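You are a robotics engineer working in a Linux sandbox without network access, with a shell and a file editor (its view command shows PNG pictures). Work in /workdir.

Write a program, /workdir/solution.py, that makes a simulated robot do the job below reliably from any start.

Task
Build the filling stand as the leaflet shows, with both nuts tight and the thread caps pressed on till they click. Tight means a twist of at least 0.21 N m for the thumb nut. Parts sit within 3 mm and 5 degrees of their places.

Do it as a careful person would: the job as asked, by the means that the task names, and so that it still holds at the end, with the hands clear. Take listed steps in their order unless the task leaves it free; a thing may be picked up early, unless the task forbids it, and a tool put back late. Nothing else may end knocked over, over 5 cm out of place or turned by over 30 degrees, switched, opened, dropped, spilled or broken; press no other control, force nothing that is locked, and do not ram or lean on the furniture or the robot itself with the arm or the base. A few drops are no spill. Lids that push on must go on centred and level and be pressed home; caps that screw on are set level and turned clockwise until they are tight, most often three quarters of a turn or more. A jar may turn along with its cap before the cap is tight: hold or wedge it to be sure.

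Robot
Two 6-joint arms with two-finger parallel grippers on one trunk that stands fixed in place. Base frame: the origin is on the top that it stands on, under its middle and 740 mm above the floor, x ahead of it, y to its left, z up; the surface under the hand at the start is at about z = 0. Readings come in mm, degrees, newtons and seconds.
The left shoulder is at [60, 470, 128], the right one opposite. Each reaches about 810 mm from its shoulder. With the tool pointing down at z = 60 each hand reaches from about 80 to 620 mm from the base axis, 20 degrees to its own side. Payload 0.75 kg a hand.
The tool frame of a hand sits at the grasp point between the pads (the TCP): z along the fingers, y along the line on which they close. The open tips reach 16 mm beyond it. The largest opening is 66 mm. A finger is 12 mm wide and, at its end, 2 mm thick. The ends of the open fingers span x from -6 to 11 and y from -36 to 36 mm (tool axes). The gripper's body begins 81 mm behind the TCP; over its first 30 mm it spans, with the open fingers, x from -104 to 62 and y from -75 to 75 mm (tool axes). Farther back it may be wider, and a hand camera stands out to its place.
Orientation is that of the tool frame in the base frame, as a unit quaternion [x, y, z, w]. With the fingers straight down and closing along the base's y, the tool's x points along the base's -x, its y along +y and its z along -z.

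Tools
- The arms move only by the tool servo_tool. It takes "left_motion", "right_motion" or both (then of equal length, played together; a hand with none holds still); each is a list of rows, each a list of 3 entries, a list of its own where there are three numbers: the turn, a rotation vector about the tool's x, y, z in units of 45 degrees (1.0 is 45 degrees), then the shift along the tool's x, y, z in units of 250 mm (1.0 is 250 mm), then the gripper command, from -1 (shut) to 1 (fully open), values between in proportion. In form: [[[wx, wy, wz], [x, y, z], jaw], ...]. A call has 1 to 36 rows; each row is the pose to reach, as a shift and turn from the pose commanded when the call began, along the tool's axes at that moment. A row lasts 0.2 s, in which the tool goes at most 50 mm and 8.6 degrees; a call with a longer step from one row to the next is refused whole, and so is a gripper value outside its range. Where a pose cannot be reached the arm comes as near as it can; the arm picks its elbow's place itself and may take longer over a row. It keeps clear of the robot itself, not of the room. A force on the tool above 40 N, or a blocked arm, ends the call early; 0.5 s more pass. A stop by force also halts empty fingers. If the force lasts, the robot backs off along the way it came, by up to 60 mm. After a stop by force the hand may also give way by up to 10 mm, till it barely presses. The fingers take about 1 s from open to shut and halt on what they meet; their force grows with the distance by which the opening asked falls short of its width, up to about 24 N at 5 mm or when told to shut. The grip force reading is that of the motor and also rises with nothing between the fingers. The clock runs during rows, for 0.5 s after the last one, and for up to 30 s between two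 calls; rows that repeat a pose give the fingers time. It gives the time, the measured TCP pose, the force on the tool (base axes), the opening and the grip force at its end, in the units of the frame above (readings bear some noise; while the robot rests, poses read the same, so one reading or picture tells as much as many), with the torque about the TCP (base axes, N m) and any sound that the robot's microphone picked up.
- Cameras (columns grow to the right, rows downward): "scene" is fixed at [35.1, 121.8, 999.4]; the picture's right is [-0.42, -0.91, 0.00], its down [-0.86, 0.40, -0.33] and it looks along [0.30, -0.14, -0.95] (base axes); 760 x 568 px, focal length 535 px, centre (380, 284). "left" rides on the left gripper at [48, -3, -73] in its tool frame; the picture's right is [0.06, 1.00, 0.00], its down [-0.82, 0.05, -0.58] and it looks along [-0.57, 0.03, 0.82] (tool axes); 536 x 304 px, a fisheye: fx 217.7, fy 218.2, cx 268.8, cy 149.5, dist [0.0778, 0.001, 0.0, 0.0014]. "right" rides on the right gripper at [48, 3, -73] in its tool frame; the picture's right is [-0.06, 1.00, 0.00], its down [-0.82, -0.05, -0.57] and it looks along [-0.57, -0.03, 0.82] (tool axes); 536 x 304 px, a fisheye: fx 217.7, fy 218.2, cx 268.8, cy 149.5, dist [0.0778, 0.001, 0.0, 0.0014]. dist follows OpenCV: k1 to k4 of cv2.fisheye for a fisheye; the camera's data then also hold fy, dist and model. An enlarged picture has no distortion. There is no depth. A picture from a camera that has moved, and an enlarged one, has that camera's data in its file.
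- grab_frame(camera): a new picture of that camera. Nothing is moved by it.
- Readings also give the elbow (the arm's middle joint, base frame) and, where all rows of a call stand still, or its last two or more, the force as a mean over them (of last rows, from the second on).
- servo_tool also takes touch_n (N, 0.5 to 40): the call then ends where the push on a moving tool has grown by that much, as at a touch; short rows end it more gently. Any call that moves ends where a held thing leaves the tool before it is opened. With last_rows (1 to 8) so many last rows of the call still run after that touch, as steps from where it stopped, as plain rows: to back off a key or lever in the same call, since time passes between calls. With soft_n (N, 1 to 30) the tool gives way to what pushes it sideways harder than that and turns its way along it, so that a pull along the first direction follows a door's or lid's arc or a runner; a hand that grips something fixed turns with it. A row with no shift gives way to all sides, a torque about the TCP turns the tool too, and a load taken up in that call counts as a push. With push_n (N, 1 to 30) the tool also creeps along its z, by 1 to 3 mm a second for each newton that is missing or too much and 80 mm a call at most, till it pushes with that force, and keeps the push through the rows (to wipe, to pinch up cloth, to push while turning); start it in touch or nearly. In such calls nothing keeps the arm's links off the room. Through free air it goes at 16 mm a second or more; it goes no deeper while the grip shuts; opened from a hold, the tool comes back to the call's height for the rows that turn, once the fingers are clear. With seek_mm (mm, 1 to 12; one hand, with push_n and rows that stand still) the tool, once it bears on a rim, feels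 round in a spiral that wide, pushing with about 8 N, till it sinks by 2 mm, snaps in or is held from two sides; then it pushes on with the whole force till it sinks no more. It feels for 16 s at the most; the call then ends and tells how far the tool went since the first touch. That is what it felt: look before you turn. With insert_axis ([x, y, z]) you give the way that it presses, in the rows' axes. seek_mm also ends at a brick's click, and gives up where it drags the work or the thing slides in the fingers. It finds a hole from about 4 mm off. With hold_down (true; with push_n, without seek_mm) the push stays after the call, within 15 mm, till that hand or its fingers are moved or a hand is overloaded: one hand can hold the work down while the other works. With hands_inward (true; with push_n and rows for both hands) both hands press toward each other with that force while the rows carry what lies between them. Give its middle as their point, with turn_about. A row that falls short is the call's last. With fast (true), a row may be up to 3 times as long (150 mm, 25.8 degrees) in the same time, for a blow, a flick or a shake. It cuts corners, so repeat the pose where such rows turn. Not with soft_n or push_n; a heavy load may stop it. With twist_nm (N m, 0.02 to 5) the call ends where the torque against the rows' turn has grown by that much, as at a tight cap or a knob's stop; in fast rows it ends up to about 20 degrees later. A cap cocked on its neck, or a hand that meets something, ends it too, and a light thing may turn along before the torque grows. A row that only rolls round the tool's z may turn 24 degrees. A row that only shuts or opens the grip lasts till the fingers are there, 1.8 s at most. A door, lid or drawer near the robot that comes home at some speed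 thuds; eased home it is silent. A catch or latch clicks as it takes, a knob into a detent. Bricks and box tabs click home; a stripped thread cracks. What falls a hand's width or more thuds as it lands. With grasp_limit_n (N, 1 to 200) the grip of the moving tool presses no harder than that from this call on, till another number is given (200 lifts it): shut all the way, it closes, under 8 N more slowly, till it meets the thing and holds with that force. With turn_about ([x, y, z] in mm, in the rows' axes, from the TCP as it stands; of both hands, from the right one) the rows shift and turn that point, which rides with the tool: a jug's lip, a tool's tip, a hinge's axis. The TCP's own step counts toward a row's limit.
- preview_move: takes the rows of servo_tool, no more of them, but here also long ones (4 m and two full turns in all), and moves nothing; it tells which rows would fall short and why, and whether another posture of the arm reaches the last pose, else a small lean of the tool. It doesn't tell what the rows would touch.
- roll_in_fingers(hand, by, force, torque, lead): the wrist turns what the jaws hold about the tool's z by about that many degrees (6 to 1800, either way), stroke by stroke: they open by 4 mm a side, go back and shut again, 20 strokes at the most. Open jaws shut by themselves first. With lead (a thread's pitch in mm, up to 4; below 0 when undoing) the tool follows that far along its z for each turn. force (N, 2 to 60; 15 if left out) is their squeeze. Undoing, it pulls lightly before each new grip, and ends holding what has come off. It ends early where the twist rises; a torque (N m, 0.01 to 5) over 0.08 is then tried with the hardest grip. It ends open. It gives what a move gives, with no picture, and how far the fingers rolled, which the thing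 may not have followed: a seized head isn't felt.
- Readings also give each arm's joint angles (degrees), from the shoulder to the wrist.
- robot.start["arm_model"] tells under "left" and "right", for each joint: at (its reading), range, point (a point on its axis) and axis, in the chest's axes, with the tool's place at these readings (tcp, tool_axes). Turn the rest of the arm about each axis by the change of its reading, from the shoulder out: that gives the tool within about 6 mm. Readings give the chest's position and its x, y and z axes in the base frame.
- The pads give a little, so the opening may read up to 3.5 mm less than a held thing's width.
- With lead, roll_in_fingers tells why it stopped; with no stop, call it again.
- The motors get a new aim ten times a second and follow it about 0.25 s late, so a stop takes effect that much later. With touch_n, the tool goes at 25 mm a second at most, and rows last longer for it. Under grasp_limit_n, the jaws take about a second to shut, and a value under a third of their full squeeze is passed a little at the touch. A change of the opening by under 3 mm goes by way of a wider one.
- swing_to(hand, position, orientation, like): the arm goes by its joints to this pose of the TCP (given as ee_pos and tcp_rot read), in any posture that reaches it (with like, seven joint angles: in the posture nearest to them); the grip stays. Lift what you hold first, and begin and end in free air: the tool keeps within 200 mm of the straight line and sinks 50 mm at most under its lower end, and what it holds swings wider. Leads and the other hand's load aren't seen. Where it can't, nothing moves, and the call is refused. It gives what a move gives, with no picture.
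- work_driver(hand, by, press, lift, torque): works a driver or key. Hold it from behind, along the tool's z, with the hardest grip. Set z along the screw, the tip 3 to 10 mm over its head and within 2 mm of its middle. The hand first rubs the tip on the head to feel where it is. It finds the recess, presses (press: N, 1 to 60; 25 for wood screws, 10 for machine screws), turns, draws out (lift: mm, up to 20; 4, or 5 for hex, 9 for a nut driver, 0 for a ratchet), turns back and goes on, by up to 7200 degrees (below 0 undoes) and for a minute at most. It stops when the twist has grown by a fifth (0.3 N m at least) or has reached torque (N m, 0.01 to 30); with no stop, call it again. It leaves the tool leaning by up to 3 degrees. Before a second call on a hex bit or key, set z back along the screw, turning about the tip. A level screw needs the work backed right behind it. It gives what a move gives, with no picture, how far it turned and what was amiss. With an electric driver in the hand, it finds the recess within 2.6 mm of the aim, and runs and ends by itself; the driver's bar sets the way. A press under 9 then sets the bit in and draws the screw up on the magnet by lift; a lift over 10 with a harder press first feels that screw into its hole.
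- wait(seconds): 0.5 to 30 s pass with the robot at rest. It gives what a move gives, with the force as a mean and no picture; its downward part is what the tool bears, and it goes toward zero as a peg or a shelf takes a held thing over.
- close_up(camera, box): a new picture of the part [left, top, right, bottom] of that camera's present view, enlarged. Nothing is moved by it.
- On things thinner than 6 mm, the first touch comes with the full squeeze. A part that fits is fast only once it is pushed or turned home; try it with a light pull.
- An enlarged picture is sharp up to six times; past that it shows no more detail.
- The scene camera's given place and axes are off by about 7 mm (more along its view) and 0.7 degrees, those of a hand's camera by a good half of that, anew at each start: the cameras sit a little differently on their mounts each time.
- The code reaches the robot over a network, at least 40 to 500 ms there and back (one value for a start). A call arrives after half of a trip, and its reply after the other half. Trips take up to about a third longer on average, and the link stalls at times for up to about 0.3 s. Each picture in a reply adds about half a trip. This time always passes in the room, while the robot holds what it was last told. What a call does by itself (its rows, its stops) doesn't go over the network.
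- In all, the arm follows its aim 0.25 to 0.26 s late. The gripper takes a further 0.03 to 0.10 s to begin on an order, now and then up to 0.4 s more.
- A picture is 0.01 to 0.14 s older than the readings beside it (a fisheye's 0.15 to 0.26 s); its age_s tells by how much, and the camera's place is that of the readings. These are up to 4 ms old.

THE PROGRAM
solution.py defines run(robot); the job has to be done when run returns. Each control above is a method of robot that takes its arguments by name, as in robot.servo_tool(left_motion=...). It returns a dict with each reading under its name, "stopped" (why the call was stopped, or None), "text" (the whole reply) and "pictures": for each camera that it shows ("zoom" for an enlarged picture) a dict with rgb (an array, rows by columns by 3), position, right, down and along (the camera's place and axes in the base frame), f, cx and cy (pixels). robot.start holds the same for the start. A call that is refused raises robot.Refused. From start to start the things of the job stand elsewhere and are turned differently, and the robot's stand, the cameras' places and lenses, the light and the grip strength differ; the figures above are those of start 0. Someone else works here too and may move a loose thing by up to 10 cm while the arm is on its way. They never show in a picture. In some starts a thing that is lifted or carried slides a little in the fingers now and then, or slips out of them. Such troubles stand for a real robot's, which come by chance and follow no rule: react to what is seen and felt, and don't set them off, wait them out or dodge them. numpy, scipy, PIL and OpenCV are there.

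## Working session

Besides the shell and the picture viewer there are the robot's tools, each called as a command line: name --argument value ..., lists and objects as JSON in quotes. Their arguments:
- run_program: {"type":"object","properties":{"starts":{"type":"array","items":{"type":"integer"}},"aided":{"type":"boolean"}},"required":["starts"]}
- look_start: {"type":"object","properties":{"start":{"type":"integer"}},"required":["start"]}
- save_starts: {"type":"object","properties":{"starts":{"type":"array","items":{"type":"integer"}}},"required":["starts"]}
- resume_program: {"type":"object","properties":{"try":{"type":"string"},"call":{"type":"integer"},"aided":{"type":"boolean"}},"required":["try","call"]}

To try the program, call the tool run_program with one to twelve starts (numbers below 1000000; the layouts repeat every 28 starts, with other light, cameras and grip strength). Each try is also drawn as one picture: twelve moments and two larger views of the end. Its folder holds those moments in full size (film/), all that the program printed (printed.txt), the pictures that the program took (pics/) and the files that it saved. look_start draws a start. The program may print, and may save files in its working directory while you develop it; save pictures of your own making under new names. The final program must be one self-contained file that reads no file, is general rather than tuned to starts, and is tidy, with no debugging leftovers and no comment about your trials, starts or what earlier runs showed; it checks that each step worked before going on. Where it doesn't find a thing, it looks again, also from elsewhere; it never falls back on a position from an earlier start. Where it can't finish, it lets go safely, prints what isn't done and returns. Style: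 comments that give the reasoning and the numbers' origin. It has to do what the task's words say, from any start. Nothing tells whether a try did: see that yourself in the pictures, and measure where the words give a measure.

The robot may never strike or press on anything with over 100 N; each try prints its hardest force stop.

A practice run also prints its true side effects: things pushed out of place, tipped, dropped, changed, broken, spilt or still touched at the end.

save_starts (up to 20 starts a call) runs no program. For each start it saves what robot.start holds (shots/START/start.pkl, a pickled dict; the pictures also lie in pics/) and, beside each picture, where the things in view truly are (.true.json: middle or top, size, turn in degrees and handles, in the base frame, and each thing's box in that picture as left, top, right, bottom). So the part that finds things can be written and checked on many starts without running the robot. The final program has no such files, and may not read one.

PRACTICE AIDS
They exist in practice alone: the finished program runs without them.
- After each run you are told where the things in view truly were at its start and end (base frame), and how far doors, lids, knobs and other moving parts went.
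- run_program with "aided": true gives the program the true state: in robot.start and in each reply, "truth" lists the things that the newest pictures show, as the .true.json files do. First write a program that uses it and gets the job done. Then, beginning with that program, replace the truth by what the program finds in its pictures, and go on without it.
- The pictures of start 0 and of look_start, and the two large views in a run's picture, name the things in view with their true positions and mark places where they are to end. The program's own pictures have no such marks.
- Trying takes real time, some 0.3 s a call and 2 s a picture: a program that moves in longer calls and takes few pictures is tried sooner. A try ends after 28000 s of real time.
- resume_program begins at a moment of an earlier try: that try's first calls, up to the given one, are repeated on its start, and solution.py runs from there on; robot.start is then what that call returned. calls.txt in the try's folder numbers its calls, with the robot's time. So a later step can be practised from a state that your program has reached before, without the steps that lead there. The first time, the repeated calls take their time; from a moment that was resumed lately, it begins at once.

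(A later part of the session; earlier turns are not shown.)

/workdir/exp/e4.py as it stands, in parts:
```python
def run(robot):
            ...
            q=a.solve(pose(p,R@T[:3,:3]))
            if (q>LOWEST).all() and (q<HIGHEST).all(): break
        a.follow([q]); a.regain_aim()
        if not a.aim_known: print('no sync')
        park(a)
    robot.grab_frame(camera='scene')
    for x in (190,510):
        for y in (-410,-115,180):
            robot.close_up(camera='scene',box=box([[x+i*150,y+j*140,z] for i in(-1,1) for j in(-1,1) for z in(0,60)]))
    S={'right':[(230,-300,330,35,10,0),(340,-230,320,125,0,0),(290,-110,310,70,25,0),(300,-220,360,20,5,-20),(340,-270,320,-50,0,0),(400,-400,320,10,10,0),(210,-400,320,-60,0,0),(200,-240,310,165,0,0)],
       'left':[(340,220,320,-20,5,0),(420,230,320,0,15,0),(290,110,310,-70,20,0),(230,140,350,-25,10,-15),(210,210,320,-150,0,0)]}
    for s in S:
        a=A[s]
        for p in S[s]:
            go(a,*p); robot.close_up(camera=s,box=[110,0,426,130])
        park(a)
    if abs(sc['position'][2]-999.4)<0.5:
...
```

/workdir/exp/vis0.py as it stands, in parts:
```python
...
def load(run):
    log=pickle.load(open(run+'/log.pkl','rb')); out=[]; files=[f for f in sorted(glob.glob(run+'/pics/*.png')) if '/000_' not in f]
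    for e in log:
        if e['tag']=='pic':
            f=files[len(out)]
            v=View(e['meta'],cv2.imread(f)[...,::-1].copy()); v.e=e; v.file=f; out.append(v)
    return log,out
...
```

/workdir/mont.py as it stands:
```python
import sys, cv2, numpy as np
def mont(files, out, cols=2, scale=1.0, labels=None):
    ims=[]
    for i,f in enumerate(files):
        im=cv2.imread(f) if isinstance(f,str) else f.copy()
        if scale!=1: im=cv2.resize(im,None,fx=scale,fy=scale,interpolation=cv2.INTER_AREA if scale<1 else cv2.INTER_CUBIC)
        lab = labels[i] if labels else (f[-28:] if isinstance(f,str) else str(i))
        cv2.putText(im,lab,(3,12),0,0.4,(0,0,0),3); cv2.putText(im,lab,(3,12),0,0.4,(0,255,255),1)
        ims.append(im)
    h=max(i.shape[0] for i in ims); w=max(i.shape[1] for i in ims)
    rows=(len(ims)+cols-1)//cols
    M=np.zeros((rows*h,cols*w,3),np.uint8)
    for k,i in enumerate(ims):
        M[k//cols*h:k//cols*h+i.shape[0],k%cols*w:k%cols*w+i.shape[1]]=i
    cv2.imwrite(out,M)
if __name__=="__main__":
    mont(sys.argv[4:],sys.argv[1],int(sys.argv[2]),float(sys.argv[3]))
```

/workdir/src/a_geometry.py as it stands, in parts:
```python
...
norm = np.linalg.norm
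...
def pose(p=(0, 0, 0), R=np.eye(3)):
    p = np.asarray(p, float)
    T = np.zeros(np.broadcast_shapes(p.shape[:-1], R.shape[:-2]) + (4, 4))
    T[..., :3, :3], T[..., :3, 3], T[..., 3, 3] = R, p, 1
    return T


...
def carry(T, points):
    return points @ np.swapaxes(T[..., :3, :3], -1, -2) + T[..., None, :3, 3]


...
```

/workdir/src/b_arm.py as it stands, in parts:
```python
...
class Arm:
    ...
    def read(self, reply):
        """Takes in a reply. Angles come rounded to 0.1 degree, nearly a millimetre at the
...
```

run_program --starts '[0,1,2,3,4,6,7,8,11,12,15,18]' --aided true

```text
start 0: the program ran to its end; ended at 122 s after 65 calls; force stops 0; side effects: none; picture: runs/008_start0/film.png
truly, at the start (base frame, mm): stand base middle [298.0, -110.0, 111.0], turned -87.0 degrees; drip tray middle [408.0, -90.0, 11.0], turned -89.0 degrees; uncapped bottle middle [293.0, -457.0, 77.0], turned 155.0 degrees; filling funnel middle [346.0, 107.0, 41.0], turned -92.0 degrees; funnel rail middle [509.0, -115.0, 18.0], turned -90.0 degrees; uncapped bottle middle [565.0, -418.0, 77.0], turned 100.0 degrees; filling funnel middle [569.0, 166.0, 39.0], turned 108.0 degrees; strainer middle [381.0, -407.0, 9.0], turned -13.0 degrees; strainer middle [220.0, -371.0, 9.0], turned 31.0 degrees; uncapped bottle middle [341.0, -316.0, 77.0], turned -21.0 degrees; filling funnel middle [258.0, 109.0, 41.0], turned -92.0 degrees; funnel lid middle [360.0, 232.0, 13.0], turned -72.0 degrees; funnel lid middle [477.0, 231.0, 13.0], turned 98.0 degrees; spacer middle [148.0, 143.0, 25.0], turned 77.0 degrees; strainer middle [138.0, -105.0, 9.0], turned 10.0 degrees; spacer middle [470.0, -297.0, 25.0], turned 140.0 degrees
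truly, at the end (base frame, mm): stand base middle [298.0, -110.0, 111.0], turned -87.0 degrees; drip tray middle [408.0, -90.0, 11.0], turned -89.0 degrees; uncapped bottle middle [293.0, -457.0, 77.0], turned 155.0 degrees; filling funnel middle [346.0, 107.0, 41.0], turned -92.0 degrees; funnel rail middle [509.0, -115.0, 18.0], turned -90.0 degrees; uncapped bottle middle [565.0, -418.0, 77.0], turned 100.0 degrees; filling funnel middle [569.0, 166.0, 39.0], turned 108.0 degrees; strainer middle [381.0, -407.0, 9.0], turned -13.0 degrees; strainer middle [220.0, -371.0, 9.0], turned 31.0 degrees; uncapped bottle middle [341.0, -316.0, 77.0], turned -21.0 degrees; filling funnel middle [258.0, 109.0, 41.0], turned -92.0 degrees; funnel lid middle [360.0, 232.0, 13.0], turned -72.0 degrees; funnel lid middle [477.0, 231.0, 13.0], turned 98.0 degrees; spacer middle [148.0, 143.0, 25.0], turned 77.0 degrees; strainer middle [138.0, -105.0, 9.0], turned 10.0 degrees; spacer middle [470.0, -297.0, 25.0], turned 140.0 degrees
[ 61. -26. 103. -32.  20.  -4.]
[ 61. -26. 103. -32.  20.  86.]
[ 61. -26. 103. -32.  20. 176.]
real 183 s, cpu 2 s, 65 calls

start 1: the program ran to its end; ended at 85 s after 42 calls; force stops 0; side effects: none; picture: runs/008_start1/film.png
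truly, at the start (base frame, mm): stand base middle [327.0, -172.0, 111.0], turned -93.0 degrees; drip tray middle [433.0, -169.0, 11.0], turned -90.0 degrees; uncapped bottle middle [154.0, -125.0, 77.0], turned -167.0 degrees; filling funnel middle [177.0, 64.0, 39.0], turned 90.0 degrees; funnel rail middle [506.0, -144.0, 18.0], turned -89.0 degrees; uncapped bottle middle [338.0, -463.0, 77.0], turned 125.0 degrees; filling funnel middle [551.0, 120.0, 39.0], turned -151.0 degrees; strainer middle [455.0, -428.0, 9.0], turned 157.0 degrees; strainer middle [596.0, -515.0, 9.0], turned -41.0 degrees; uncapped bottle middle [434.0, -341.0, 77.0], turned -85.0 degrees; filling funnel middle [404.0, 125.0, 39.0], turned -174.0 degrees; funnel lid middle [196.0, -35.0, 13.0], turned -10.0 degrees; funnel lid middle [55.0, 114.0, 13.0], turned -25.0 degrees; spacer middle [220.0, -148.0, 25.0], turned -153.0 degrees; strainer middle [114.0, -314.0, 9.0], turned -131.0 degrees; spacer middle [252.0, -388.0, 25.0], turned 109.0 degrees
truly, at the end (base frame, mm): stand base middle [327.0, -172.0, 111.0], turned -93.0 degrees; drip tray middle [433.0, -169.0, 11.0], turned -90.0 degrees; uncapped bottle middle [154.0, -125.0, 77.0], turned -167.0 degrees; filling funnel middle [177.0, 64.0, 39.0], turned 90.0 degrees; funnel rail middle [506.0, -144.0, 18.0], turned -89.0 degrees; uncapped bottle middle [338.0, -463.0, 77.0], turned 125.0 degrees; filling funnel middle [551.0, 120.0, 39.0], turned -151.0 degrees; strainer middle [455.0, -428.0, 9.0], turned 157.0 degrees; strainer middle [596.0, -515.0, 9.0], turned -41.0 degrees; uncapped bottle middle [434.0, -341.0, 77.0], turned -85.0 degrees; filling funnel middle [404.0, 125.0, 39.0], turned -174.0 degrees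; funnel lid middle [196.0, -35.0, 13.0], turned -10.0 degrees; funnel lid middle [55.0, 114.0, 13.0], turned -25.0 degrees; spacer middle [220.0, -148.0, 25.0], turned -153.0 degrees; strainer middle [114.0, -314.0, 9.0], turned -131.0 degrees; spacer middle [252.0, -388.0, 25.0], turned 109.0 degrees
real 136 s, cpu 2 s, 42 calls

start 2: the program ran to its end; ended at 90 s after 42 calls; force stops 0; side effects: none; picture: runs/008_start2/film.png
truly, at the start (base frame, mm): stand base middle [325.0, -102.0, 111.0], turned -88.0 degrees; drip tray middle [428.0, -115.0, 11.0], turned -90.0 degrees; uncapped bottle middle [62.0, -130.0, 77.0], turned -69.0 degrees; filling funnel middle [485.0, 151.0, 39.0], turned -103.0 degrees; funnel rail middle [499.0, -107.0, 18.0], turned -91.0 degrees; uncapped bottle middle [123.0, -266.0, 77.0], turned 26.0 degrees; filling funnel middle [216.0, -73.0, 39.0], turned 95.0 degrees; strainer middle [322.0, -423.0, 9.0], turned 54.0 degrees; strainer middle [260.0, -331.0, 9.0], turned -141.0 degrees; uncapped bottle middle [418.0, -364.0, 77.0], turned -74.0 degrees; filling funnel middle [208.0, 15.0, 39.0], turned 85.0 degrees; funnel lid middle [374.0, 204.0, 13.0], turned 91.0 degrees; funnel lid middle [102.0, 102.0, 13.0], turned -129.0 degrees; spacer middle [198.0, -273.0, 25.0], turned 60.0 degrees; strainer middle [408.0, -463.0, 9.0], turned -52.0 degrees; spacer middle [202.0, -205.0, 25.0], turned -60.0 degrees
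truly, at the end (base frame, mm): stand base middle [325.0, -102.0, 111.0], turned -88.0 degrees; drip tray middle [428.0, -115.0, 11.0], turned -90.0 degrees; uncapped bottle middle [62.0, -130.0, 77.0], turned -69.0 degrees; filling funnel middle [485.0, 151.0, 39.0], turned -103.0 degrees; funnel rail middle [499.0, -107.0, 18.0], turned -91.0 degrees; uncapped bottle middle [123.0, -266.0, 77.0], turned 26.0 degrees; filling funnel middle [216.0, -73.0, 39.0], turned 95.0 degrees; strainer middle [322.0, -423.0, 9.0], turned 54.0 degrees; strainer middle [260.0, -331.0, 9.0], turned -141.0 degrees; uncapped bottle middle [418.0, -364.0, 77.0], turned -74.0 degrees; filling funnel middle [208.0, 15.0, 39.0], turned 85.0 degrees; funnel lid middle [374.0, 204.0, 13.0], turned 91.0 degrees; funnel lid middle [102.0, 102.0, 13.0], turned -129.0 degrees; spacer middle [198.0, -273.0, 25.0], turned 60.0 degrees; strainer middle [408.0, -463.0, 9.0], turned -52.0 degrees; spacer middle [202.0, -205.0, 25.0], turned -60.0 degrees
real 136 s, cpu 2 s, 42 calls

start 3: the program ran to its end; ended at 86 s after 42 calls; force stops 0; side effects: none; picture: runs/008_start3/film.png
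truly, at the start (base frame, mm): stand base middle [318.0, -115.0, 111.0], turned -90.0 degrees; drip tray middle [420.0, -138.0, 11.0], turned -91.0 degrees; uncapped bottle middle [357.0, -396.0, 77.0], turned -133.0 degrees; filling funnel middle [114.0, -146.0, 39.0], turned 178.0 degrees; funnel rail middle [502.0, -123.0, 18.0], turned -91.0 degrees; uncapped bottle middle [111.0, -293.0, 77.0], turned -121.0 degrees; filling funnel middle [444.0, 98.0, 41.0], turned -94.0 degrees; strainer middle [462.0, -341.0, 9.0], turned -81.0 degrees; strainer middle [579.0, -451.0, 9.0], turned -154.0 degrees; uncapped bottle middle [336.0, -311.0, 77.0], turned -21.0 degrees; filling funnel middle [138.0, -66.0, 39.0], turned 87.0 degrees; funnel lid middle [324.0, 231.0, 13.0], turned -71.0 degrees; funnel lid middle [605.0, 125.0, 13.0], turned 147.0 degrees; spacer middle [98.0, 46.0, 25.0], turned -141.0 degrees; strainer middle [396.0, -474.0, 9.0], turned -167.0 degrees; spacer middle [185.0, -233.0, 25.0], turned 123.0 degrees
truly, at the end (base frame, mm): stand base middle [318.0, -115.0, 111.0], turned -90.0 degrees; drip tray middle [420.0, -138.0, 11.0], turned -91.0 degrees; uncapped bottle middle [357.0, -396.0, 77.0], turned -133.0 degrees; filling funnel middle [114.0, -146.0, 39.0], turned 178.0 degrees; funnel rail middle [502.0, -123.0, 18.0], turned -91.0 degrees; uncapped bottle middle [111.0, -293.0, 77.0], turned -121.0 degrees; filling funnel middle [444.0, 98.0, 41.0], turned -94.0 degrees; strainer middle [462.0, -341.0, 9.0], turned -81.0 degrees; strainer middle [579.0, -451.0, 9.0], turned -154.0 degrees; uncapped bottle middle [336.0, -311.0, 77.0], turned -21.0 degrees; filling funnel middle [138.0, -66.0, 39.0], turned 87.0 degrees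; funnel lid middle [324.0, 231.0, 13.0], turned -71.0 degrees; funnel lid middle [605.0, 125.0, 13.0], turned 147.0 degrees; spacer middle [98.0, 46.0, 25.0], turned -141.0 degrees; strainer middle [396.0, -474.0, 9.0], turned -167.0 degrees; spacer middle [185.0, -233.0, 25.0], turned 123.0 degrees
real 138 s, cpu 2 s, 42 calls

start 4: the program ran to its end; ended at 92 s after 42 calls; force stops 0; side effects: none; picture: runs/008_start4/film.png
truly, at the start (base frame, mm): stand base middle [333.0, -106.0, 111.0], turned -89.0 degrees; drip tray middle [428.0, -115.0, 11.0], turned -90.0 degrees; uncapped bottle middle [267.0, -489.0, 77.0], turned 89.0 degrees; filling funnel middle [296.0, 147.0, 39.0], turned 3.0 degrees; funnel rail middle [501.0, -104.0, 18.0], turned -90.0 degrees; uncapped bottle middle [207.0, -297.0, 77.0], turned 112.0 degrees; filling funnel middle [432.0, 148.0, 39.0], turned -91.0 degrees; strainer middle [546.0, -397.0, 9.0], turned -54.0 degrees; strainer middle [285.0, -317.0, 9.0], turned 99.0 degrees; uncapped bottle middle [378.0, -332.0, 77.0], turned -145.0 degrees; filling funnel middle [139.0, -93.0, 39.0], turned 99.0 degrees; funnel lid middle [139.0, 212.0, 13.0], turned 38.0 degrees; funnel lid middle [533.0, 180.0, 13.0], turned 159.0 degrees; spacer middle [170.0, -15.0, 25.0], turned -23.0 degrees; strainer middle [383.0, -448.0, 9.0], turned 158.0 degrees; spacer middle [140.0, -369.0, 25.0], turned -104.0 degrees
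truly, at the end (base frame, mm): stand base middle [333.0, -106.0, 111.0], turned -89.0 degrees; drip tray middle [428.0, -115.0, 11.0], turned -90.0 degrees; uncapped bottle middle [267.0, -489.0, 77.0], turned 89.0 degrees; filling funnel middle [296.0, 147.0, 39.0], turned 3.0 degrees; funnel rail middle [501.0, -104.0, 18.0], turned -90.0 degrees; uncapped bottle middle [207.0, -297.0, 77.0], turned 112.0 degrees; filling funnel middle [432.0, 148.0, 39.0], turned -91.0 degrees; strainer middle [546.0, -397.0, 9.0], turned -54.0 degrees; strainer middle [285.0, -317.0, 9.0], turned 99.0 degrees; uncapped bottle middle [378.0, -332.0, 77.0], turned -145.0 degrees; filling funnel middle [139.0, -93.0, 39.0], turned 99.0 degrees; funnel lid middle [139.0, 212.0, 13.0], turned 38.0 degrees; funnel lid middle [533.0, 180.0, 13.0], turned 159.0 degrees; spacer middle [170.0, -15.0, 25.0], turned -23.0 degrees; strainer middle [383.0, -448.0, 9.0], turned 158.0 degrees; spacer middle [140.0, -369.0, 25.0], turned -104.0 degrees
real 133 s, cpu 1 s, 42 calls

start 6: the program ran to its end; ended at 85 s after 42 calls; force stops 0; side effects: none; picture: runs/008_start6/film.png
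truly, at the start (base frame, mm): stand base middle [314.0, -179.0, 111.0], turned -93.0 degrees; drip tray middle [430.0, -172.0, 11.0], turned -93.0 degrees; uncapped bottle middle [217.0, -522.0, 77.0], turned 110.0 degrees; filling funnel middle [257.0, 138.0, 39.0], turned 0.0 degrees; funnel rail middle [509.0, -165.0, 18.0], turned -90.0 degrees; uncapped bottle middle [436.0, -496.0, 77.0], turned 32.0 degrees; filling funnel middle [505.0, 48.0, 22.0], turned 62.0 degrees; strainer middle [456.0, -371.0, 9.0], turned 146.0 degrees; strainer middle [153.0, -272.0, 9.0], turned -3.0 degrees; uncapped bottle middle [187.0, -372.0, 77.0], turned 45.0 degrees; filling funnel middle [260.0, 47.0, 41.0], turned -90.0 degrees; funnel lid middle [599.0, 133.0, 13.0], turned -155.0 degrees; funnel lid middle [387.0, 176.0, 13.0], turned 144.0 degrees; spacer middle [88.0, -142.0, 25.0], turned 39.0 degrees; strainer middle [553.0, -533.0, 9.0], turned 141.0 degrees; spacer middle [300.0, -406.0, 25.0], turned -51.0 degrees
truly, at the end (base frame, mm): stand base middle [314.0, -179.0, 111.0], turned -93.0 degrees; drip tray middle [430.0, -172.0, 11.0], turned -93.0 degrees; uncapped bottle middle [217.0, -522.0, 77.0], turned 110.0 degrees; filling funnel middle [257.0, 138.0, 39.0], turned 0.0 degrees; funnel rail middle [509.0, -165.0, 18.0], turned -90.0 degrees; uncapped bottle middle [436.0, -496.0, 77.0], turned 32.0 degrees; filling funnel middle [505.0, 48.0, 22.0], turned 62.0 degrees; strainer middle [456.0, -371.0, 9.0], turned 146.0 degrees; strainer middle [153.0, -272.0, 9.0], turned -3.0 degrees; uncapped bottle middle [187.0, -372.0, 77.0], turned 45.0 degrees; filling funnel middle [260.0, 47.0, 41.0], turned -90.0 degrees; funnel lid middle [599.0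, 133.0, 13.0], turned -155.0 degrees; funnel lid middle [387.0, 176.0, 13.0], turned 144.0 degrees; spacer middle [88.0, -142.0, 25.0], turned 39.0 degrees; strainer middle [553.0, -533.0, 9.0], turned 141.0 degrees; spacer middle [300.0, -406.0, 25.0], turned -51.0 degrees
real 132 s, cpu 2 s, 42 calls

start 7: the program ran to its end; ended at 94 s after 42 calls; force stops 0; side effects: none; picture: runs/008_start7/film.png
truly, at the start (base frame, mm): stand base middle [313.0, -140.0, 111.0], turned -90.0 degrees; drip tray middle [421.0, -140.0, 11.0], turned -90.0 degrees; uncapped bottle middle [496.0, -322.0, 77.0], turned -154.0 degrees; filling funnel middle [42.0, 152.0, 39.0], turned 102.0 degrees; funnel rail middle [509.0, -115.0, 18.0], turned -90.0 degrees; uncapped bottle middle [145.0, -336.0, 77.0], turned -28.0 degrees; filling funnel middle [93.0, 9.0, 39.0], turned -96.0 degrees; strainer middle [130.0, -252.0, 9.0], turned 121.0 degrees; strainer middle [466.0, -403.0, 9.0], turned -15.0 degrees; uncapped bottle middle [391.0, -475.0, 77.0], turned 101.0 degrees; filling funnel middle [80.0, -98.0, 39.0], turned 83.0 degrees; funnel lid middle [435.0, 178.0, 13.0], turned 121.0 degrees; funnel lid middle [504.0, 283.0, 13.0], turned -135.0 degrees; spacer middle [236.0, -120.0, 25.0], turned 133.0 degrees; strainer middle [252.0, -456.0, 9.0], turned 16.0 degrees; spacer middle [360.0, -371.0, 25.0], turned -3.0 degrees
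truly, at the end (base frame, mm): stand base middle [313.0, -140.0, 111.0], turned -90.0 degrees; drip tray middle [421.0, -140.0, 11.0], turned -90.0 degrees; uncapped bottle middle [496.0, -322.0, 77.0], turned -154.0 degrees; filling funnel middle [42.0, 152.0, 39.0], turned 102.0 degrees; funnel rail middle [509.0, -115.0, 18.0], turned -90.0 degrees; uncapped bottle middle [145.0, -336.0, 77.0], turned -28.0 degrees; filling funnel middle [93.0, 9.0, 39.0], turned -96.0 degrees; strainer middle [130.0, -252.0, 9.0], turned 121.0 degrees; strainer middle [466.0, -403.0, 9.0], turned -15.0 degrees; uncapped bottle middle [391.0, -475.0, 77.0], turned 101.0 degrees; filling funnel middle [80.0, -98.0, 39.0], turned 83.0 degrees; funnel lid middle [435.0, 178.0, 13.0], turned 121.0 degrees; funnel lid middle [504.0, 283.0, 13.0], turned -135.0 degrees; spacer middle [236.0, -120.0, 25.0], turned 133.0 degrees; strainer middle [252.0, -456.0, 9.0], turned 16.0 degrees; spacer middle [360.0, -371.0, 25.0], turned -3.0 degrees
real 138 s, cpu 2 s, 42 calls

start 8: the program ran to its end; ended at 93 s after 42 calls; force stops 0; side effects: none; picture: runs/008_start8/film.png
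truly, at the start (base frame, mm): stand base middle [318.0, -115.0, 111.0], turned -90.0 degrees; drip tray middle [419.0, -99.0, 11.0], turned -90.0 degrees; uncapped bottle middle [217.0, -326.0, 77.0], turned 116.0 degrees; filling funnel middle [243.0, 147.0, 39.0], turned 92.0 degrees; funnel rail middle [500.0, -131.0, 18.0], turned -91.0 degrees; uncapped bottle middle [141.0, -199.0, 77.0], turned -123.0 degrees; filling funnel middle [506.0, 102.0, 19.0], turned 111.0 degrees; strainer middle [590.0, -373.0, 9.0], turned 112.0 degrees; strainer middle [314.0, -516.0, 9.0], turned 163.0 degrees; uncapped bottle middle [407.0, -354.0, 77.0], turned 149.0 degrees; filling funnel middle [93.0, 101.0, 39.0], turned 129.0 degrees; funnel lid middle [123.0, -82.0, 13.0], turned -39.0 degrees; funnel lid middle [507.0, 269.0, 13.0], turned 4.0 degrees; spacer middle [374.0, 232.0, 25.0], turned 140.0 degrees; strainer middle [304.0, -347.0, 9.0], turned -84.0 degrees; spacer middle [513.0, -356.0, 25.0], turned -124.0 degrees
truly, at the end (base frame, mm): stand base middle [318.0, -115.0, 111.0], turned -90.0 degrees; drip tray middle [419.0, -99.0, 11.0], turned -90.0 degrees; uncapped bottle middle [217.0, -326.0, 77.0], turned 116.0 degrees; filling funnel middle [243.0, 147.0, 39.0], turned 92.0 degrees; funnel rail middle [500.0, -131.0, 18.0], turned -91.0 degrees; uncapped bottle middle [141.0, -199.0, 77.0], turned -123.0 degrees; filling funnel middle [506.0, 102.0, 19.0], turned 111.0 degrees; strainer middle [590.0, -373.0, 9.0], turned 112.0 degrees; strainer middle [314.0, -516.0, 9.0], turned 163.0 degrees; uncapped bottle middle [407.0, -354.0, 77.0], turned 149.0 degrees; filling funnel middle [93.0, 101.0, 39.0], turned 129.0 degrees; funnel lid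 middle [123.0, -82.0, 13.0], turned -39.0 degrees; funnel lid middle [507.0, 269.0, 13.0], turned 4.0 degrees; spacer middle [374.0, 232.0, 25.0], turned 140.0 degrees; strainer middle [304.0, -347.0, 9.0], turned -84.0 degrees; spacer middle [513.0, -356.0, 25.0], turned -124.0 degrees
real 133 s, cpu 2 s, 42 calls

start 11: the program ran to its end; ended at 90 s after 42 calls; force stops 0; side effects: none; picture: runs/008_start11/film.png
truly, at the start (base frame, mm): stand base middle [296.0, -103.0, 111.0], turned -81.0 degrees; drip tray middle [422.0, -155.0, 11.0], turned -94.0 degrees; uncapped bottle middle [465.0, -460.0, 77.0], turned 178.0 degrees; filling funnel middle [348.0, 97.0, 41.0], turned -90.0 degrees; funnel rail middle [509.0, -115.0, 18.0], turned -90.0 degrees; uncapped bottle middle [387.0, -396.0, 77.0], turned 2.0 degrees; filling funnel middle [556.0, 245.0, 39.0], turned 76.0 degrees; strainer middle [296.0, -321.0, 9.0], turned 161.0 degrees; strainer middle [534.0, -452.0, 9.0], turned 174.0 degrees; uncapped bottle middle [469.0, -357.0, 77.0], turned -138.0 degrees; filling funnel middle [151.0, 47.0, 39.0], turned -74.0 degrees; funnel lid middle [320.0, 192.0, 13.0], turned 123.0 degrees; funnel lid middle [469.0, 185.0, 13.0], turned -94.0 degrees; spacer middle [428.0, 14.0, 25.0], turned 169.0 degrees; strainer middle [300.0, -412.0, 9.0], turned -18.0 degrees; spacer middle [122.0, -94.0, 25.0], turned -85.0 degrees
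truly, at the end (base frame, mm): stand base middle [296.0, -103.0, 111.0], turned -81.0 degrees; drip tray middle [422.0, -155.0, 11.0], turned -94.0 degrees; uncapped bottle middle [465.0, -460.0, 77.0], turned 178.0 degrees; filling funnel middle [348.0, 97.0, 41.0], turned -90.0 degrees; funnel rail middle [509.0, -115.0, 18.0], turned -90.0 degrees; uncapped bottle middle [387.0, -396.0, 77.0], turned 2.0 degrees; filling funnel middle [556.0, 245.0, 39.0], turned 76.0 degrees; strainer middle [296.0, -321.0, 9.0], turned 161.0 degrees; strainer middle [534.0, -452.0, 9.0], turned 174.0 degrees; uncapped bottle middle [469.0, -357.0, 77.0], turned -138.0 degrees; filling funnel middle [151.0, 47.0, 39.0], turned -74.0 degrees; funnel lid middle [320.0, 192.0, 13.0], turned 123.0 degrees; funnel lid middle [469.0, 185.0, 13.0], turned -94.0 degrees; spacer middle [428.0, 14.0, 25.0], turned 169.0 degrees; strainer middle [300.0, -412.0, 9.0], turned -18.0 degrees; spacer middle [122.0, -94.0, 25.0], turned -85.0 degrees
real 137 s, cpu 2 s, 42 calls

start 12: the program ran to its end; ended at 85 s after 42 calls; force stops 0; side effects: none; picture: runs/008_start12/film.png
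truly, at the start (base frame, mm): stand base middle [318.0, -115.0, 111.0], turned -90.0 degrees; drip tray middle [428.0, -115.0, 11.0], turned -90.0 degrees; uncapped bottle middle [256.0, -349.0, 77.0], turned -39.0 degrees; filling funnel middle [142.0, -18.0, 39.0], turned -32.0 degrees; funnel rail middle [500.0, -148.0, 18.0], turned -91.0 degrees; uncapped bottle middle [484.0, -455.0, 77.0], turned 103.0 degrees; filling funnel middle [436.0, 97.0, 41.0], turned -90.0 degrees; strainer middle [222.0, -247.0, 9.0], turned -68.0 degrees; strainer middle [435.0, -351.0, 9.0], turned -78.0 degrees; uncapped bottle middle [340.0, -356.0, 77.0], turned -16.0 degrees; filling funnel middle [491.0, 288.0, 39.0], turned 171.0 degrees; funnel lid middle [383.0, 211.0, 13.0], turned -53.0 degrees; funnel lid middle [518.0, 146.0, 13.0], turned 80.0 degrees; spacer middle [124.0, -255.0, 25.0], turned 122.0 degrees; strainer middle [245.0, -455.0, 9.0], turned 81.0 degrees; spacer middle [422.0, 32.0, 25.0], turned 72.0 degrees
truly, at the end (base frame, mm): stand base middle [318.0, -115.0, 111.0], turned -90.0 degrees; drip tray middle [428.0, -115.0, 11.0], turned -90.0 degrees; uncapped bottle middle [256.0, -349.0, 77.0], turned -39.0 degrees; filling funnel middle [142.0, -18.0, 39.0], turned -32.0 degrees; funnel rail middle [500.0, -148.0, 18.0], turned -91.0 degrees; uncapped bottle middle [484.0, -455.0, 77.0], turned 103.0 degrees; filling funnel middle [436.0, 97.0, 41.0], turned -90.0 degrees; strainer middle [222.0, -247.0, 9.0], turned -68.0 degrees; strainer middle [435.0, -351.0, 9.0], turned -78.0 degrees; uncapped bottle middle [340.0, -356.0, 77.0], turned -16.0 degrees; filling funnel middle [491.0, 288.0, 39.0], turned 171.0 degrees; funnel lid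 middle [383.0, 211.0, 13.0], turned -53.0 degrees; funnel lid middle [518.0, 146.0, 13.0], turned 80.0 degrees; spacer middle [124.0, -255.0, 25.0], turned 122.0 degrees; strainer middle [245.0, -455.0, 9.0], turned 81.0 degrees; spacer middle [422.0, 32.0, 25.0], turned 72.0 degrees
real 132 s, cpu 2 s, 42 calls

start 15: the program ran to its end; ended at 101 s after 42 calls; force stops 0; side effects: none; picture: runs/008_start15/film.png
truly, at the start (base frame, mm): stand base middle [281.0, -103.0, 111.0], turned -96.0 degrees; drip tray middle [404.0, -100.0, 11.0], turned -83.0 degrees; uncapped bottle middle [115.0, -177.0, 77.0], turned -23.0 degrees; filling funnel middle [103.0, 15.0, 39.0], turned 19.0 degrees; funnel rail middle [509.0, -115.0, 18.0], turned -90.0 degrees; uncapped bottle middle [240.0, -303.0, 26.0], turned -2.0 degrees; filling funnel middle [505.0, 74.0, 22.0], turned -18.0 degrees; strainer middle [357.0, -468.0, 9.0], turned -60.0 degrees; strainer middle [342.0, -368.0, 9.0], turned -34.0 degrees; uncapped bottle middle [436.0, -320.0, 77.0], turned 3.0 degrees; filling funnel middle [233.0, 232.0, 39.0], turned 19.0 degrees; funnel lid middle [354.0, 203.0, 13.0], turned -97.0 degrees; funnel lid middle [408.0, 287.0, 13.0], turned -77.0 degrees; spacer middle [423.0, 186.0, 25.0], turned 128.0 degrees; strainer middle [476.0, -454.0, 9.0], turned -106.0 degrees; spacer middle [151.0, -238.0, 25.0], turned -179.0 degrees
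truly, at the end (base frame, mm): stand base middle [281.0, -103.0, 111.0], turned -96.0 degrees; drip tray middle [404.0, -100.0, 11.0], turned -83.0 degrees; uncapped bottle middle [115.0, -177.0, 77.0], turned -23.0 degrees; filling funnel middle [103.0, 15.0, 39.0], turned 19.0 degrees; funnel rail middle [509.0, -115.0, 18.0], turned -90.0 degrees; uncapped bottle middle [240.0, -303.0, 26.0], turned -2.0 degrees; filling funnel middle [505.0, 74.0, 22.0], turned -18.0 degrees; strainer middle [357.0, -468.0, 9.0], turned -60.0 degrees; strainer middle [342.0, -368.0, 9.0], turned -34.0 degrees; uncapped bottle middle [436.0, -320.0, 77.0], turned 3.0 degrees; filling funnel middle [233.0, 232.0, 39.0], turned 19.0 degrees; funnel lid middle [354.0, 203.0, 13.0], turned -97.0 degrees; funnel lid middle [408.0, 287.0, 13.0], turned -77.0 degrees; spacer middle [423.0, 186.0, 25.0], turned 128.0 degrees; strainer middle [476.0, -454.0, 9.0], turned -106.0 degrees; spacer middle [151.0, -238.0, 25.0], turned -179.0 degrees
real 144 s, cpu 2 s, 42 calls

start 18: the program ran to its end; ended at 100 s after 42 calls; force stops 0; side effects: none; picture: runs/008_start18/film.png
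truly, at the start (base frame, mm): stand base middle [318.0, -115.0, 111.0], turned -90.0 degrees; drip tray middle [417.0, -157.0, 11.0], turned -91.0 degrees; uncapped bottle middle [259.0, -444.0, 77.0], turned 87.0 degrees; filling funnel middle [198.0, -167.0, 39.0], turned 23.0 degrees; funnel rail middle [502.0, -150.0, 18.0], turned -92.0 degrees; uncapped bottle middle [222.0, -285.0, 77.0], turned 49.0 degrees; filling funnel middle [171.0, 199.0, 39.0], turned -122.0 degrees; strainer middle [523.0, -403.0, 9.0], turned -81.0 degrees; strainer middle [328.0, -424.0, 9.0], turned -12.0 degrees; uncapped bottle middle [411.0, -430.0, 77.0], turned 24.0 degrees; filling funnel middle [529.0, 247.0, 39.0], turned 141.0 degrees; funnel lid middle [281.0, 205.0, 13.0], turned -26.0 degrees; funnel lid middle [384.0, 225.0, 13.0], turned -125.0 degrees; spacer middle [443.0, -14.0, 25.0], turned 164.0 degrees; strainer middle [92.0, -316.0, 9.0], turned -110.0 degrees; spacer middle [160.0, -307.0, 25.0], turned -15.0 degrees
truly, at the end (base frame, mm): stand base middle [318.0, -115.0, 111.0], turned -90.0 degrees; drip tray middle [417.0, -157.0, 11.0], turned -91.0 degrees; uncapped bottle middle [259.0, -444.0, 77.0], turned 87.0 degrees; filling funnel middle [198.0, -167.0, 39.0], turned 23.0 degrees; funnel rail middle [502.0, -150.0, 18.0], turned -92.0 degrees; uncapped bottle middle [222.0, -285.0, 77.0], turned 49.0 degrees; filling funnel middle [171.0, 199.0, 39.0], turned -122.0 degrees; strainer middle [523.0, -403.0, 9.0], turned -81.0 degrees; strainer middle [328.0, -424.0, 9.0], turned -12.0 degrees; uncapped bottle middle [411.0, -430.0, 77.0], turned 24.0 degrees; filling funnel middle [529.0, 247.0, 39.0], turned 141.0 degrees; funnel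 lid middle [281.0, 205.0, 13.0], turned -26.0 degrees; funnel lid middle [384.0, 225.0, 13.0], turned -125.0 degrees; spacer middle [443.0, -14.0, 25.0], turned 164.0 degrees; strainer middle [92.0, -316.0, 9.0], turned -110.0 degrees; spacer middle [160.0, -307.0, 25.0], turned -15.0 degrees
real 152 s, cpu 2 s, 42 calls
```

```bash
cd /workdir; ls runs/008_start0/pics | grep png | tr '\n' ' '; P=runs/008_start15/pics; python3 mont.py tmp/a.png 5 0.6 $(ls $P/*zoom.png | tail -13); cat $(ls $P/*zoom.json | tail -1) | tr -d ' \n'; P=runs/008_start0/pics; python3 mont.py tmp/b.png 2 1 $(ls $P/*zoom.png | tail -12 | head -4)
```

```text
000_left.png 000_right.png 000_scene.png 009_scene.png 010_zoom.png 011_zoom.png 012_zoom.png 013_zoom.png 014_zoom.png 015_zoom.png 017_zoom.png 020_zoom.png 022_zoom.png 025_zoom.png 027_zoom.png 030_zoom.png 032_zoom.png 036_zoom.png 040_zoom.png 043_zoom.png 045_zoom.png 048_zoom.png 051_zoom.png 057_zoom.png 059_zoom.png 063_zoom.png 065_zoom.png 070_zoom.png 071_zoom.png 073_zoom.png 074_zoom.png 076_zoom.png 077_zoom.png 080_zoom.png 081_zoom.png {"position":[250.2,236.7,393.1],"right":[0.5477,-0.8367,-0.0034],"down":[-0.6846,-0.4504,0.5731],"along":[-0.481,-0.3115,-0.8195],"f":272.9,"cx":269.7,"cy":406.8,"age_s":0.176}
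```

View /workdir/tmp/a.png

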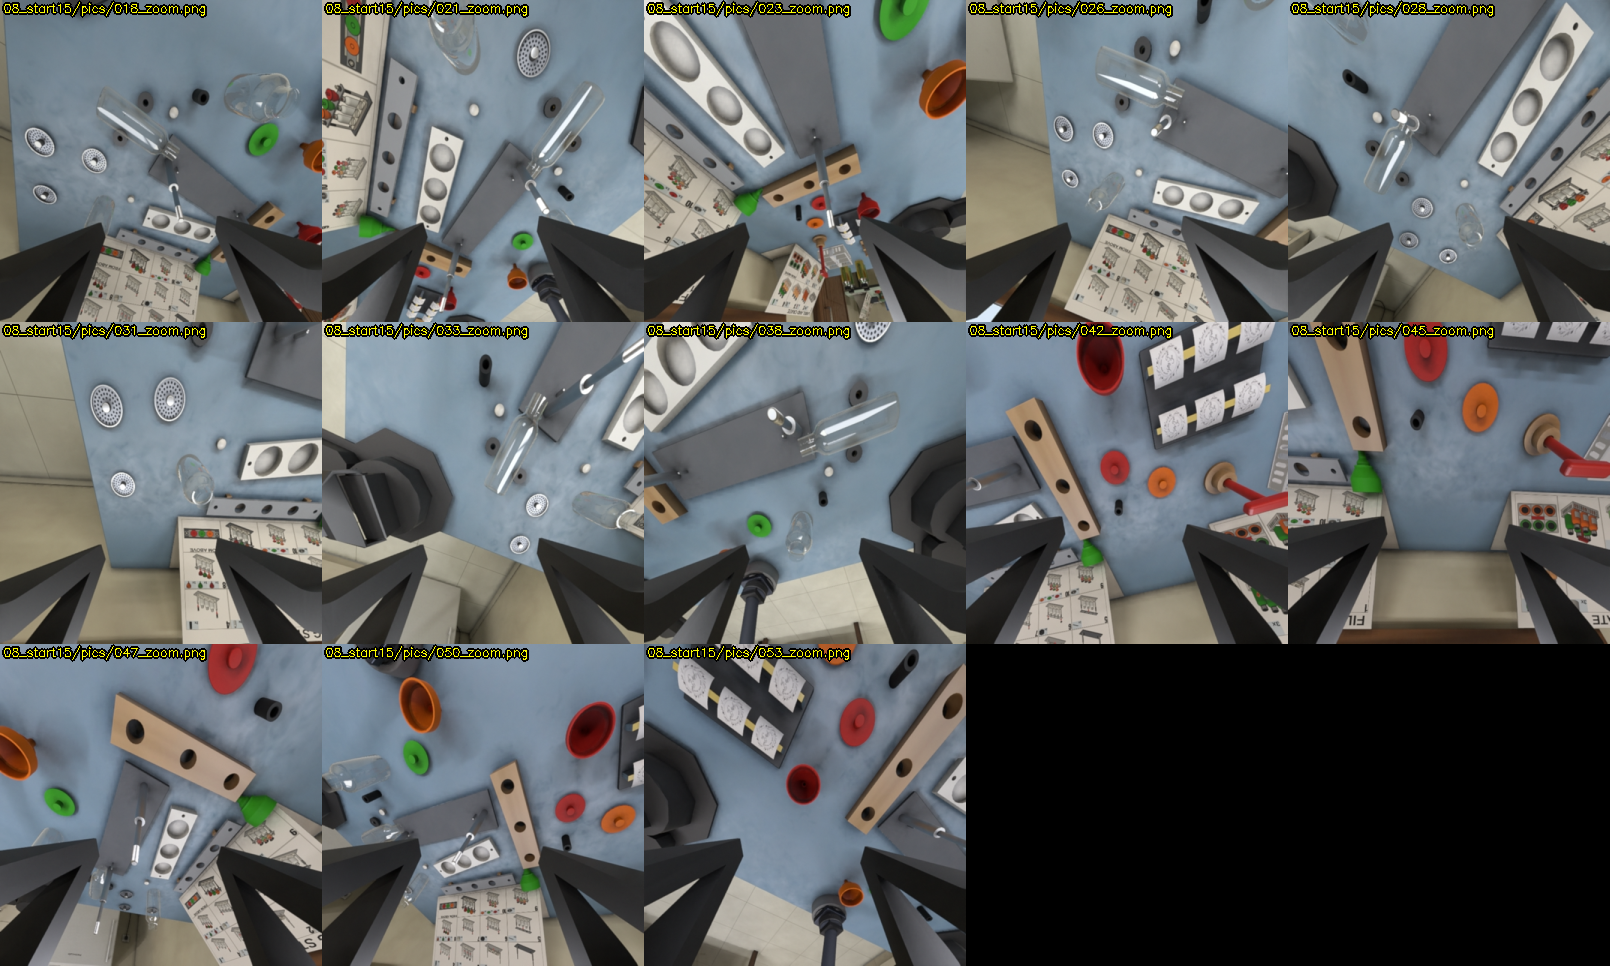

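View /workdir/tmp/b.png

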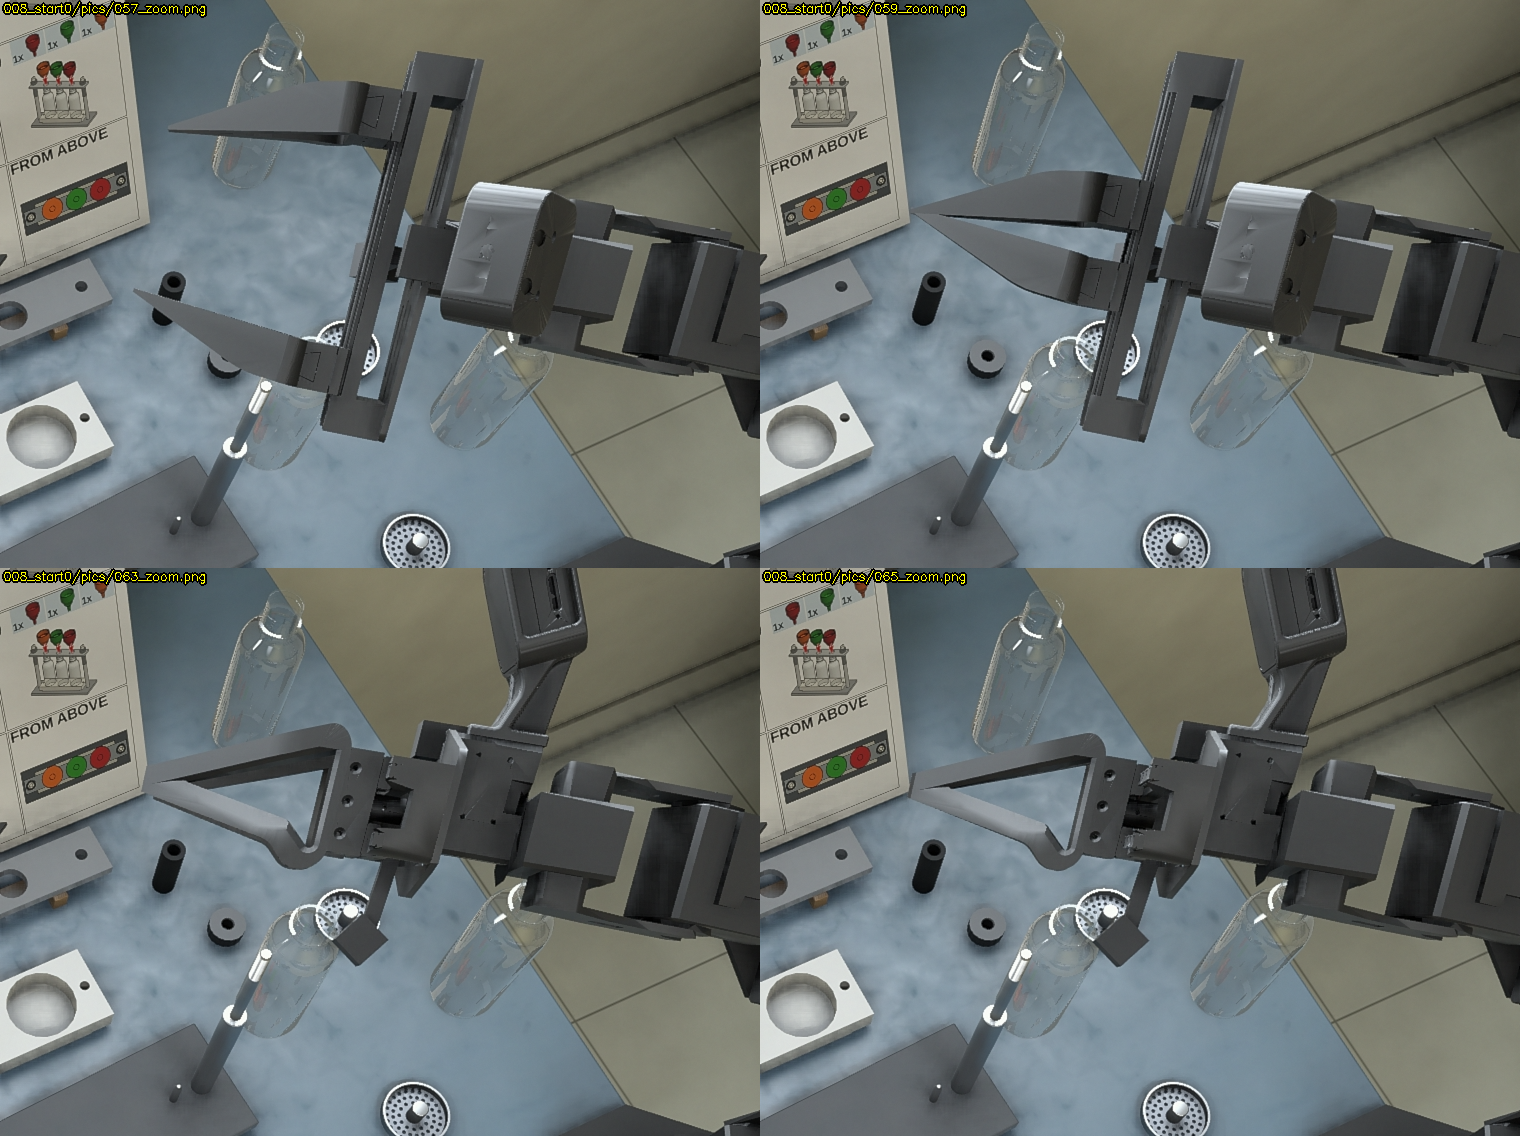

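```bash
cd /workdir; export OMP_NUM_THREADS=1 OPENBLAS_NUM_THREADS=1; cat > exp/off.py <<'E'
# offline helpers: loads the library and the logged calls of a try
import sys,glob,pickle,json,time,os
sys.path.insert(0,'/workdir')
for _f in sorted(glob.glob('/workdir/src/*.py')): exec(compile(open(_f).read(),_f,'exec'))
from mont import mont
np.set_printoptions(precision=2,suppress=True,linewidth=190)
def calls(run):
    out=[]; f=open(run+'/calls.pkl','rb')
    while True:
        try: out.append(pickle.load(f))
        except Exception: break
    files=sorted([p for p in glob.glob(run+'/pics/*.png') if '/000_' not in p],key=lambda p:int(os.path.basename(p).split('_')[0])); i=0
    for n,k,r,t in out:
        if isinstance(r,dict):
            for cam,p in r['pictures'].items():
                if n=='start': p['file']=f'{run}/pics/000_{cam}.png'
                else: p['file']=files[i] if i<len(files) else None; i+=1
    return out
def rgb(p): return cv2.imread(p['file'])[...,::-1].copy()
class Fake:
    class Refused(Exception): pass
    def __init__(s,st): s.start=st
E
cat > tmp/g.py <<'E'
exec(open('/workdir/exp/off.py').read())
C=calls('runs/008_start0'); P=[(r,r['pictures']['zoom']) for n,k,r,t in C if n=='close_up' and k['camera']=='scene'][-4:]
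ims=[]
for (r,p),ax,off in zip([P[0],P[1],P[3]],[1,1,0],[0,0,0]):
    T=pose(r['right_ee_pos'],Rotation.from_quat(r['right_tcp_rot']).as_matrix())
    s=3; z,u=np.meshgrid(np.arange(30*s,-230*s,-1)/s,np.arange(-115*s,115*s)/s)
    Q=np.zeros(z.shape+(3,)); Q[...,2]=z; Q[...,ax]=u
    d=carry(T,Q.reshape(-1,3))-p['position']; w=d@p['along']
    uv=np.c_[p['cx']-.5+p['f']*(d@p['right'])/w,p['cy']-.5+p['f']*(d@p['down'])/w].reshape(z.shape+(2,)).astype(np.float32)
    im=cv2.remap(rgb(p)[...,::-1].copy(),uv,None,cv2.INTER_CUBIC); im=(255*(im/255)**.7).astype(np.uint8)
    for g in range(-220,31,20): x=(30-g)*s; im[::3,x]=(0,255,255); cv2.putText(im,str(g),(x-12,28),0,.35,(0,0,255))
    for g in range(-100,101,20): y=(g+115)*s; im[y,::3]=(0,255,255); cv2.putText(im,str(g),(2,y),0,.35,(0,0,255))
    ims.append(im); print(norm(T[:3,3]-p['position']))
mont([ims[0],ims[2]],'tmp/a.png',2)
E
python3 tmp/g.py
```

```text
Traceback (most recent call last):
  File "/workdir/tmp/g.py", line 5, in <module>
    T=pose(r['right_ee_pos'],Rotation.from_quat(r['right_tcp_rot']).as_matrix())
           ~^^^^^^^^^^^^^^^^
KeyError: 'right_ee_pos'
```

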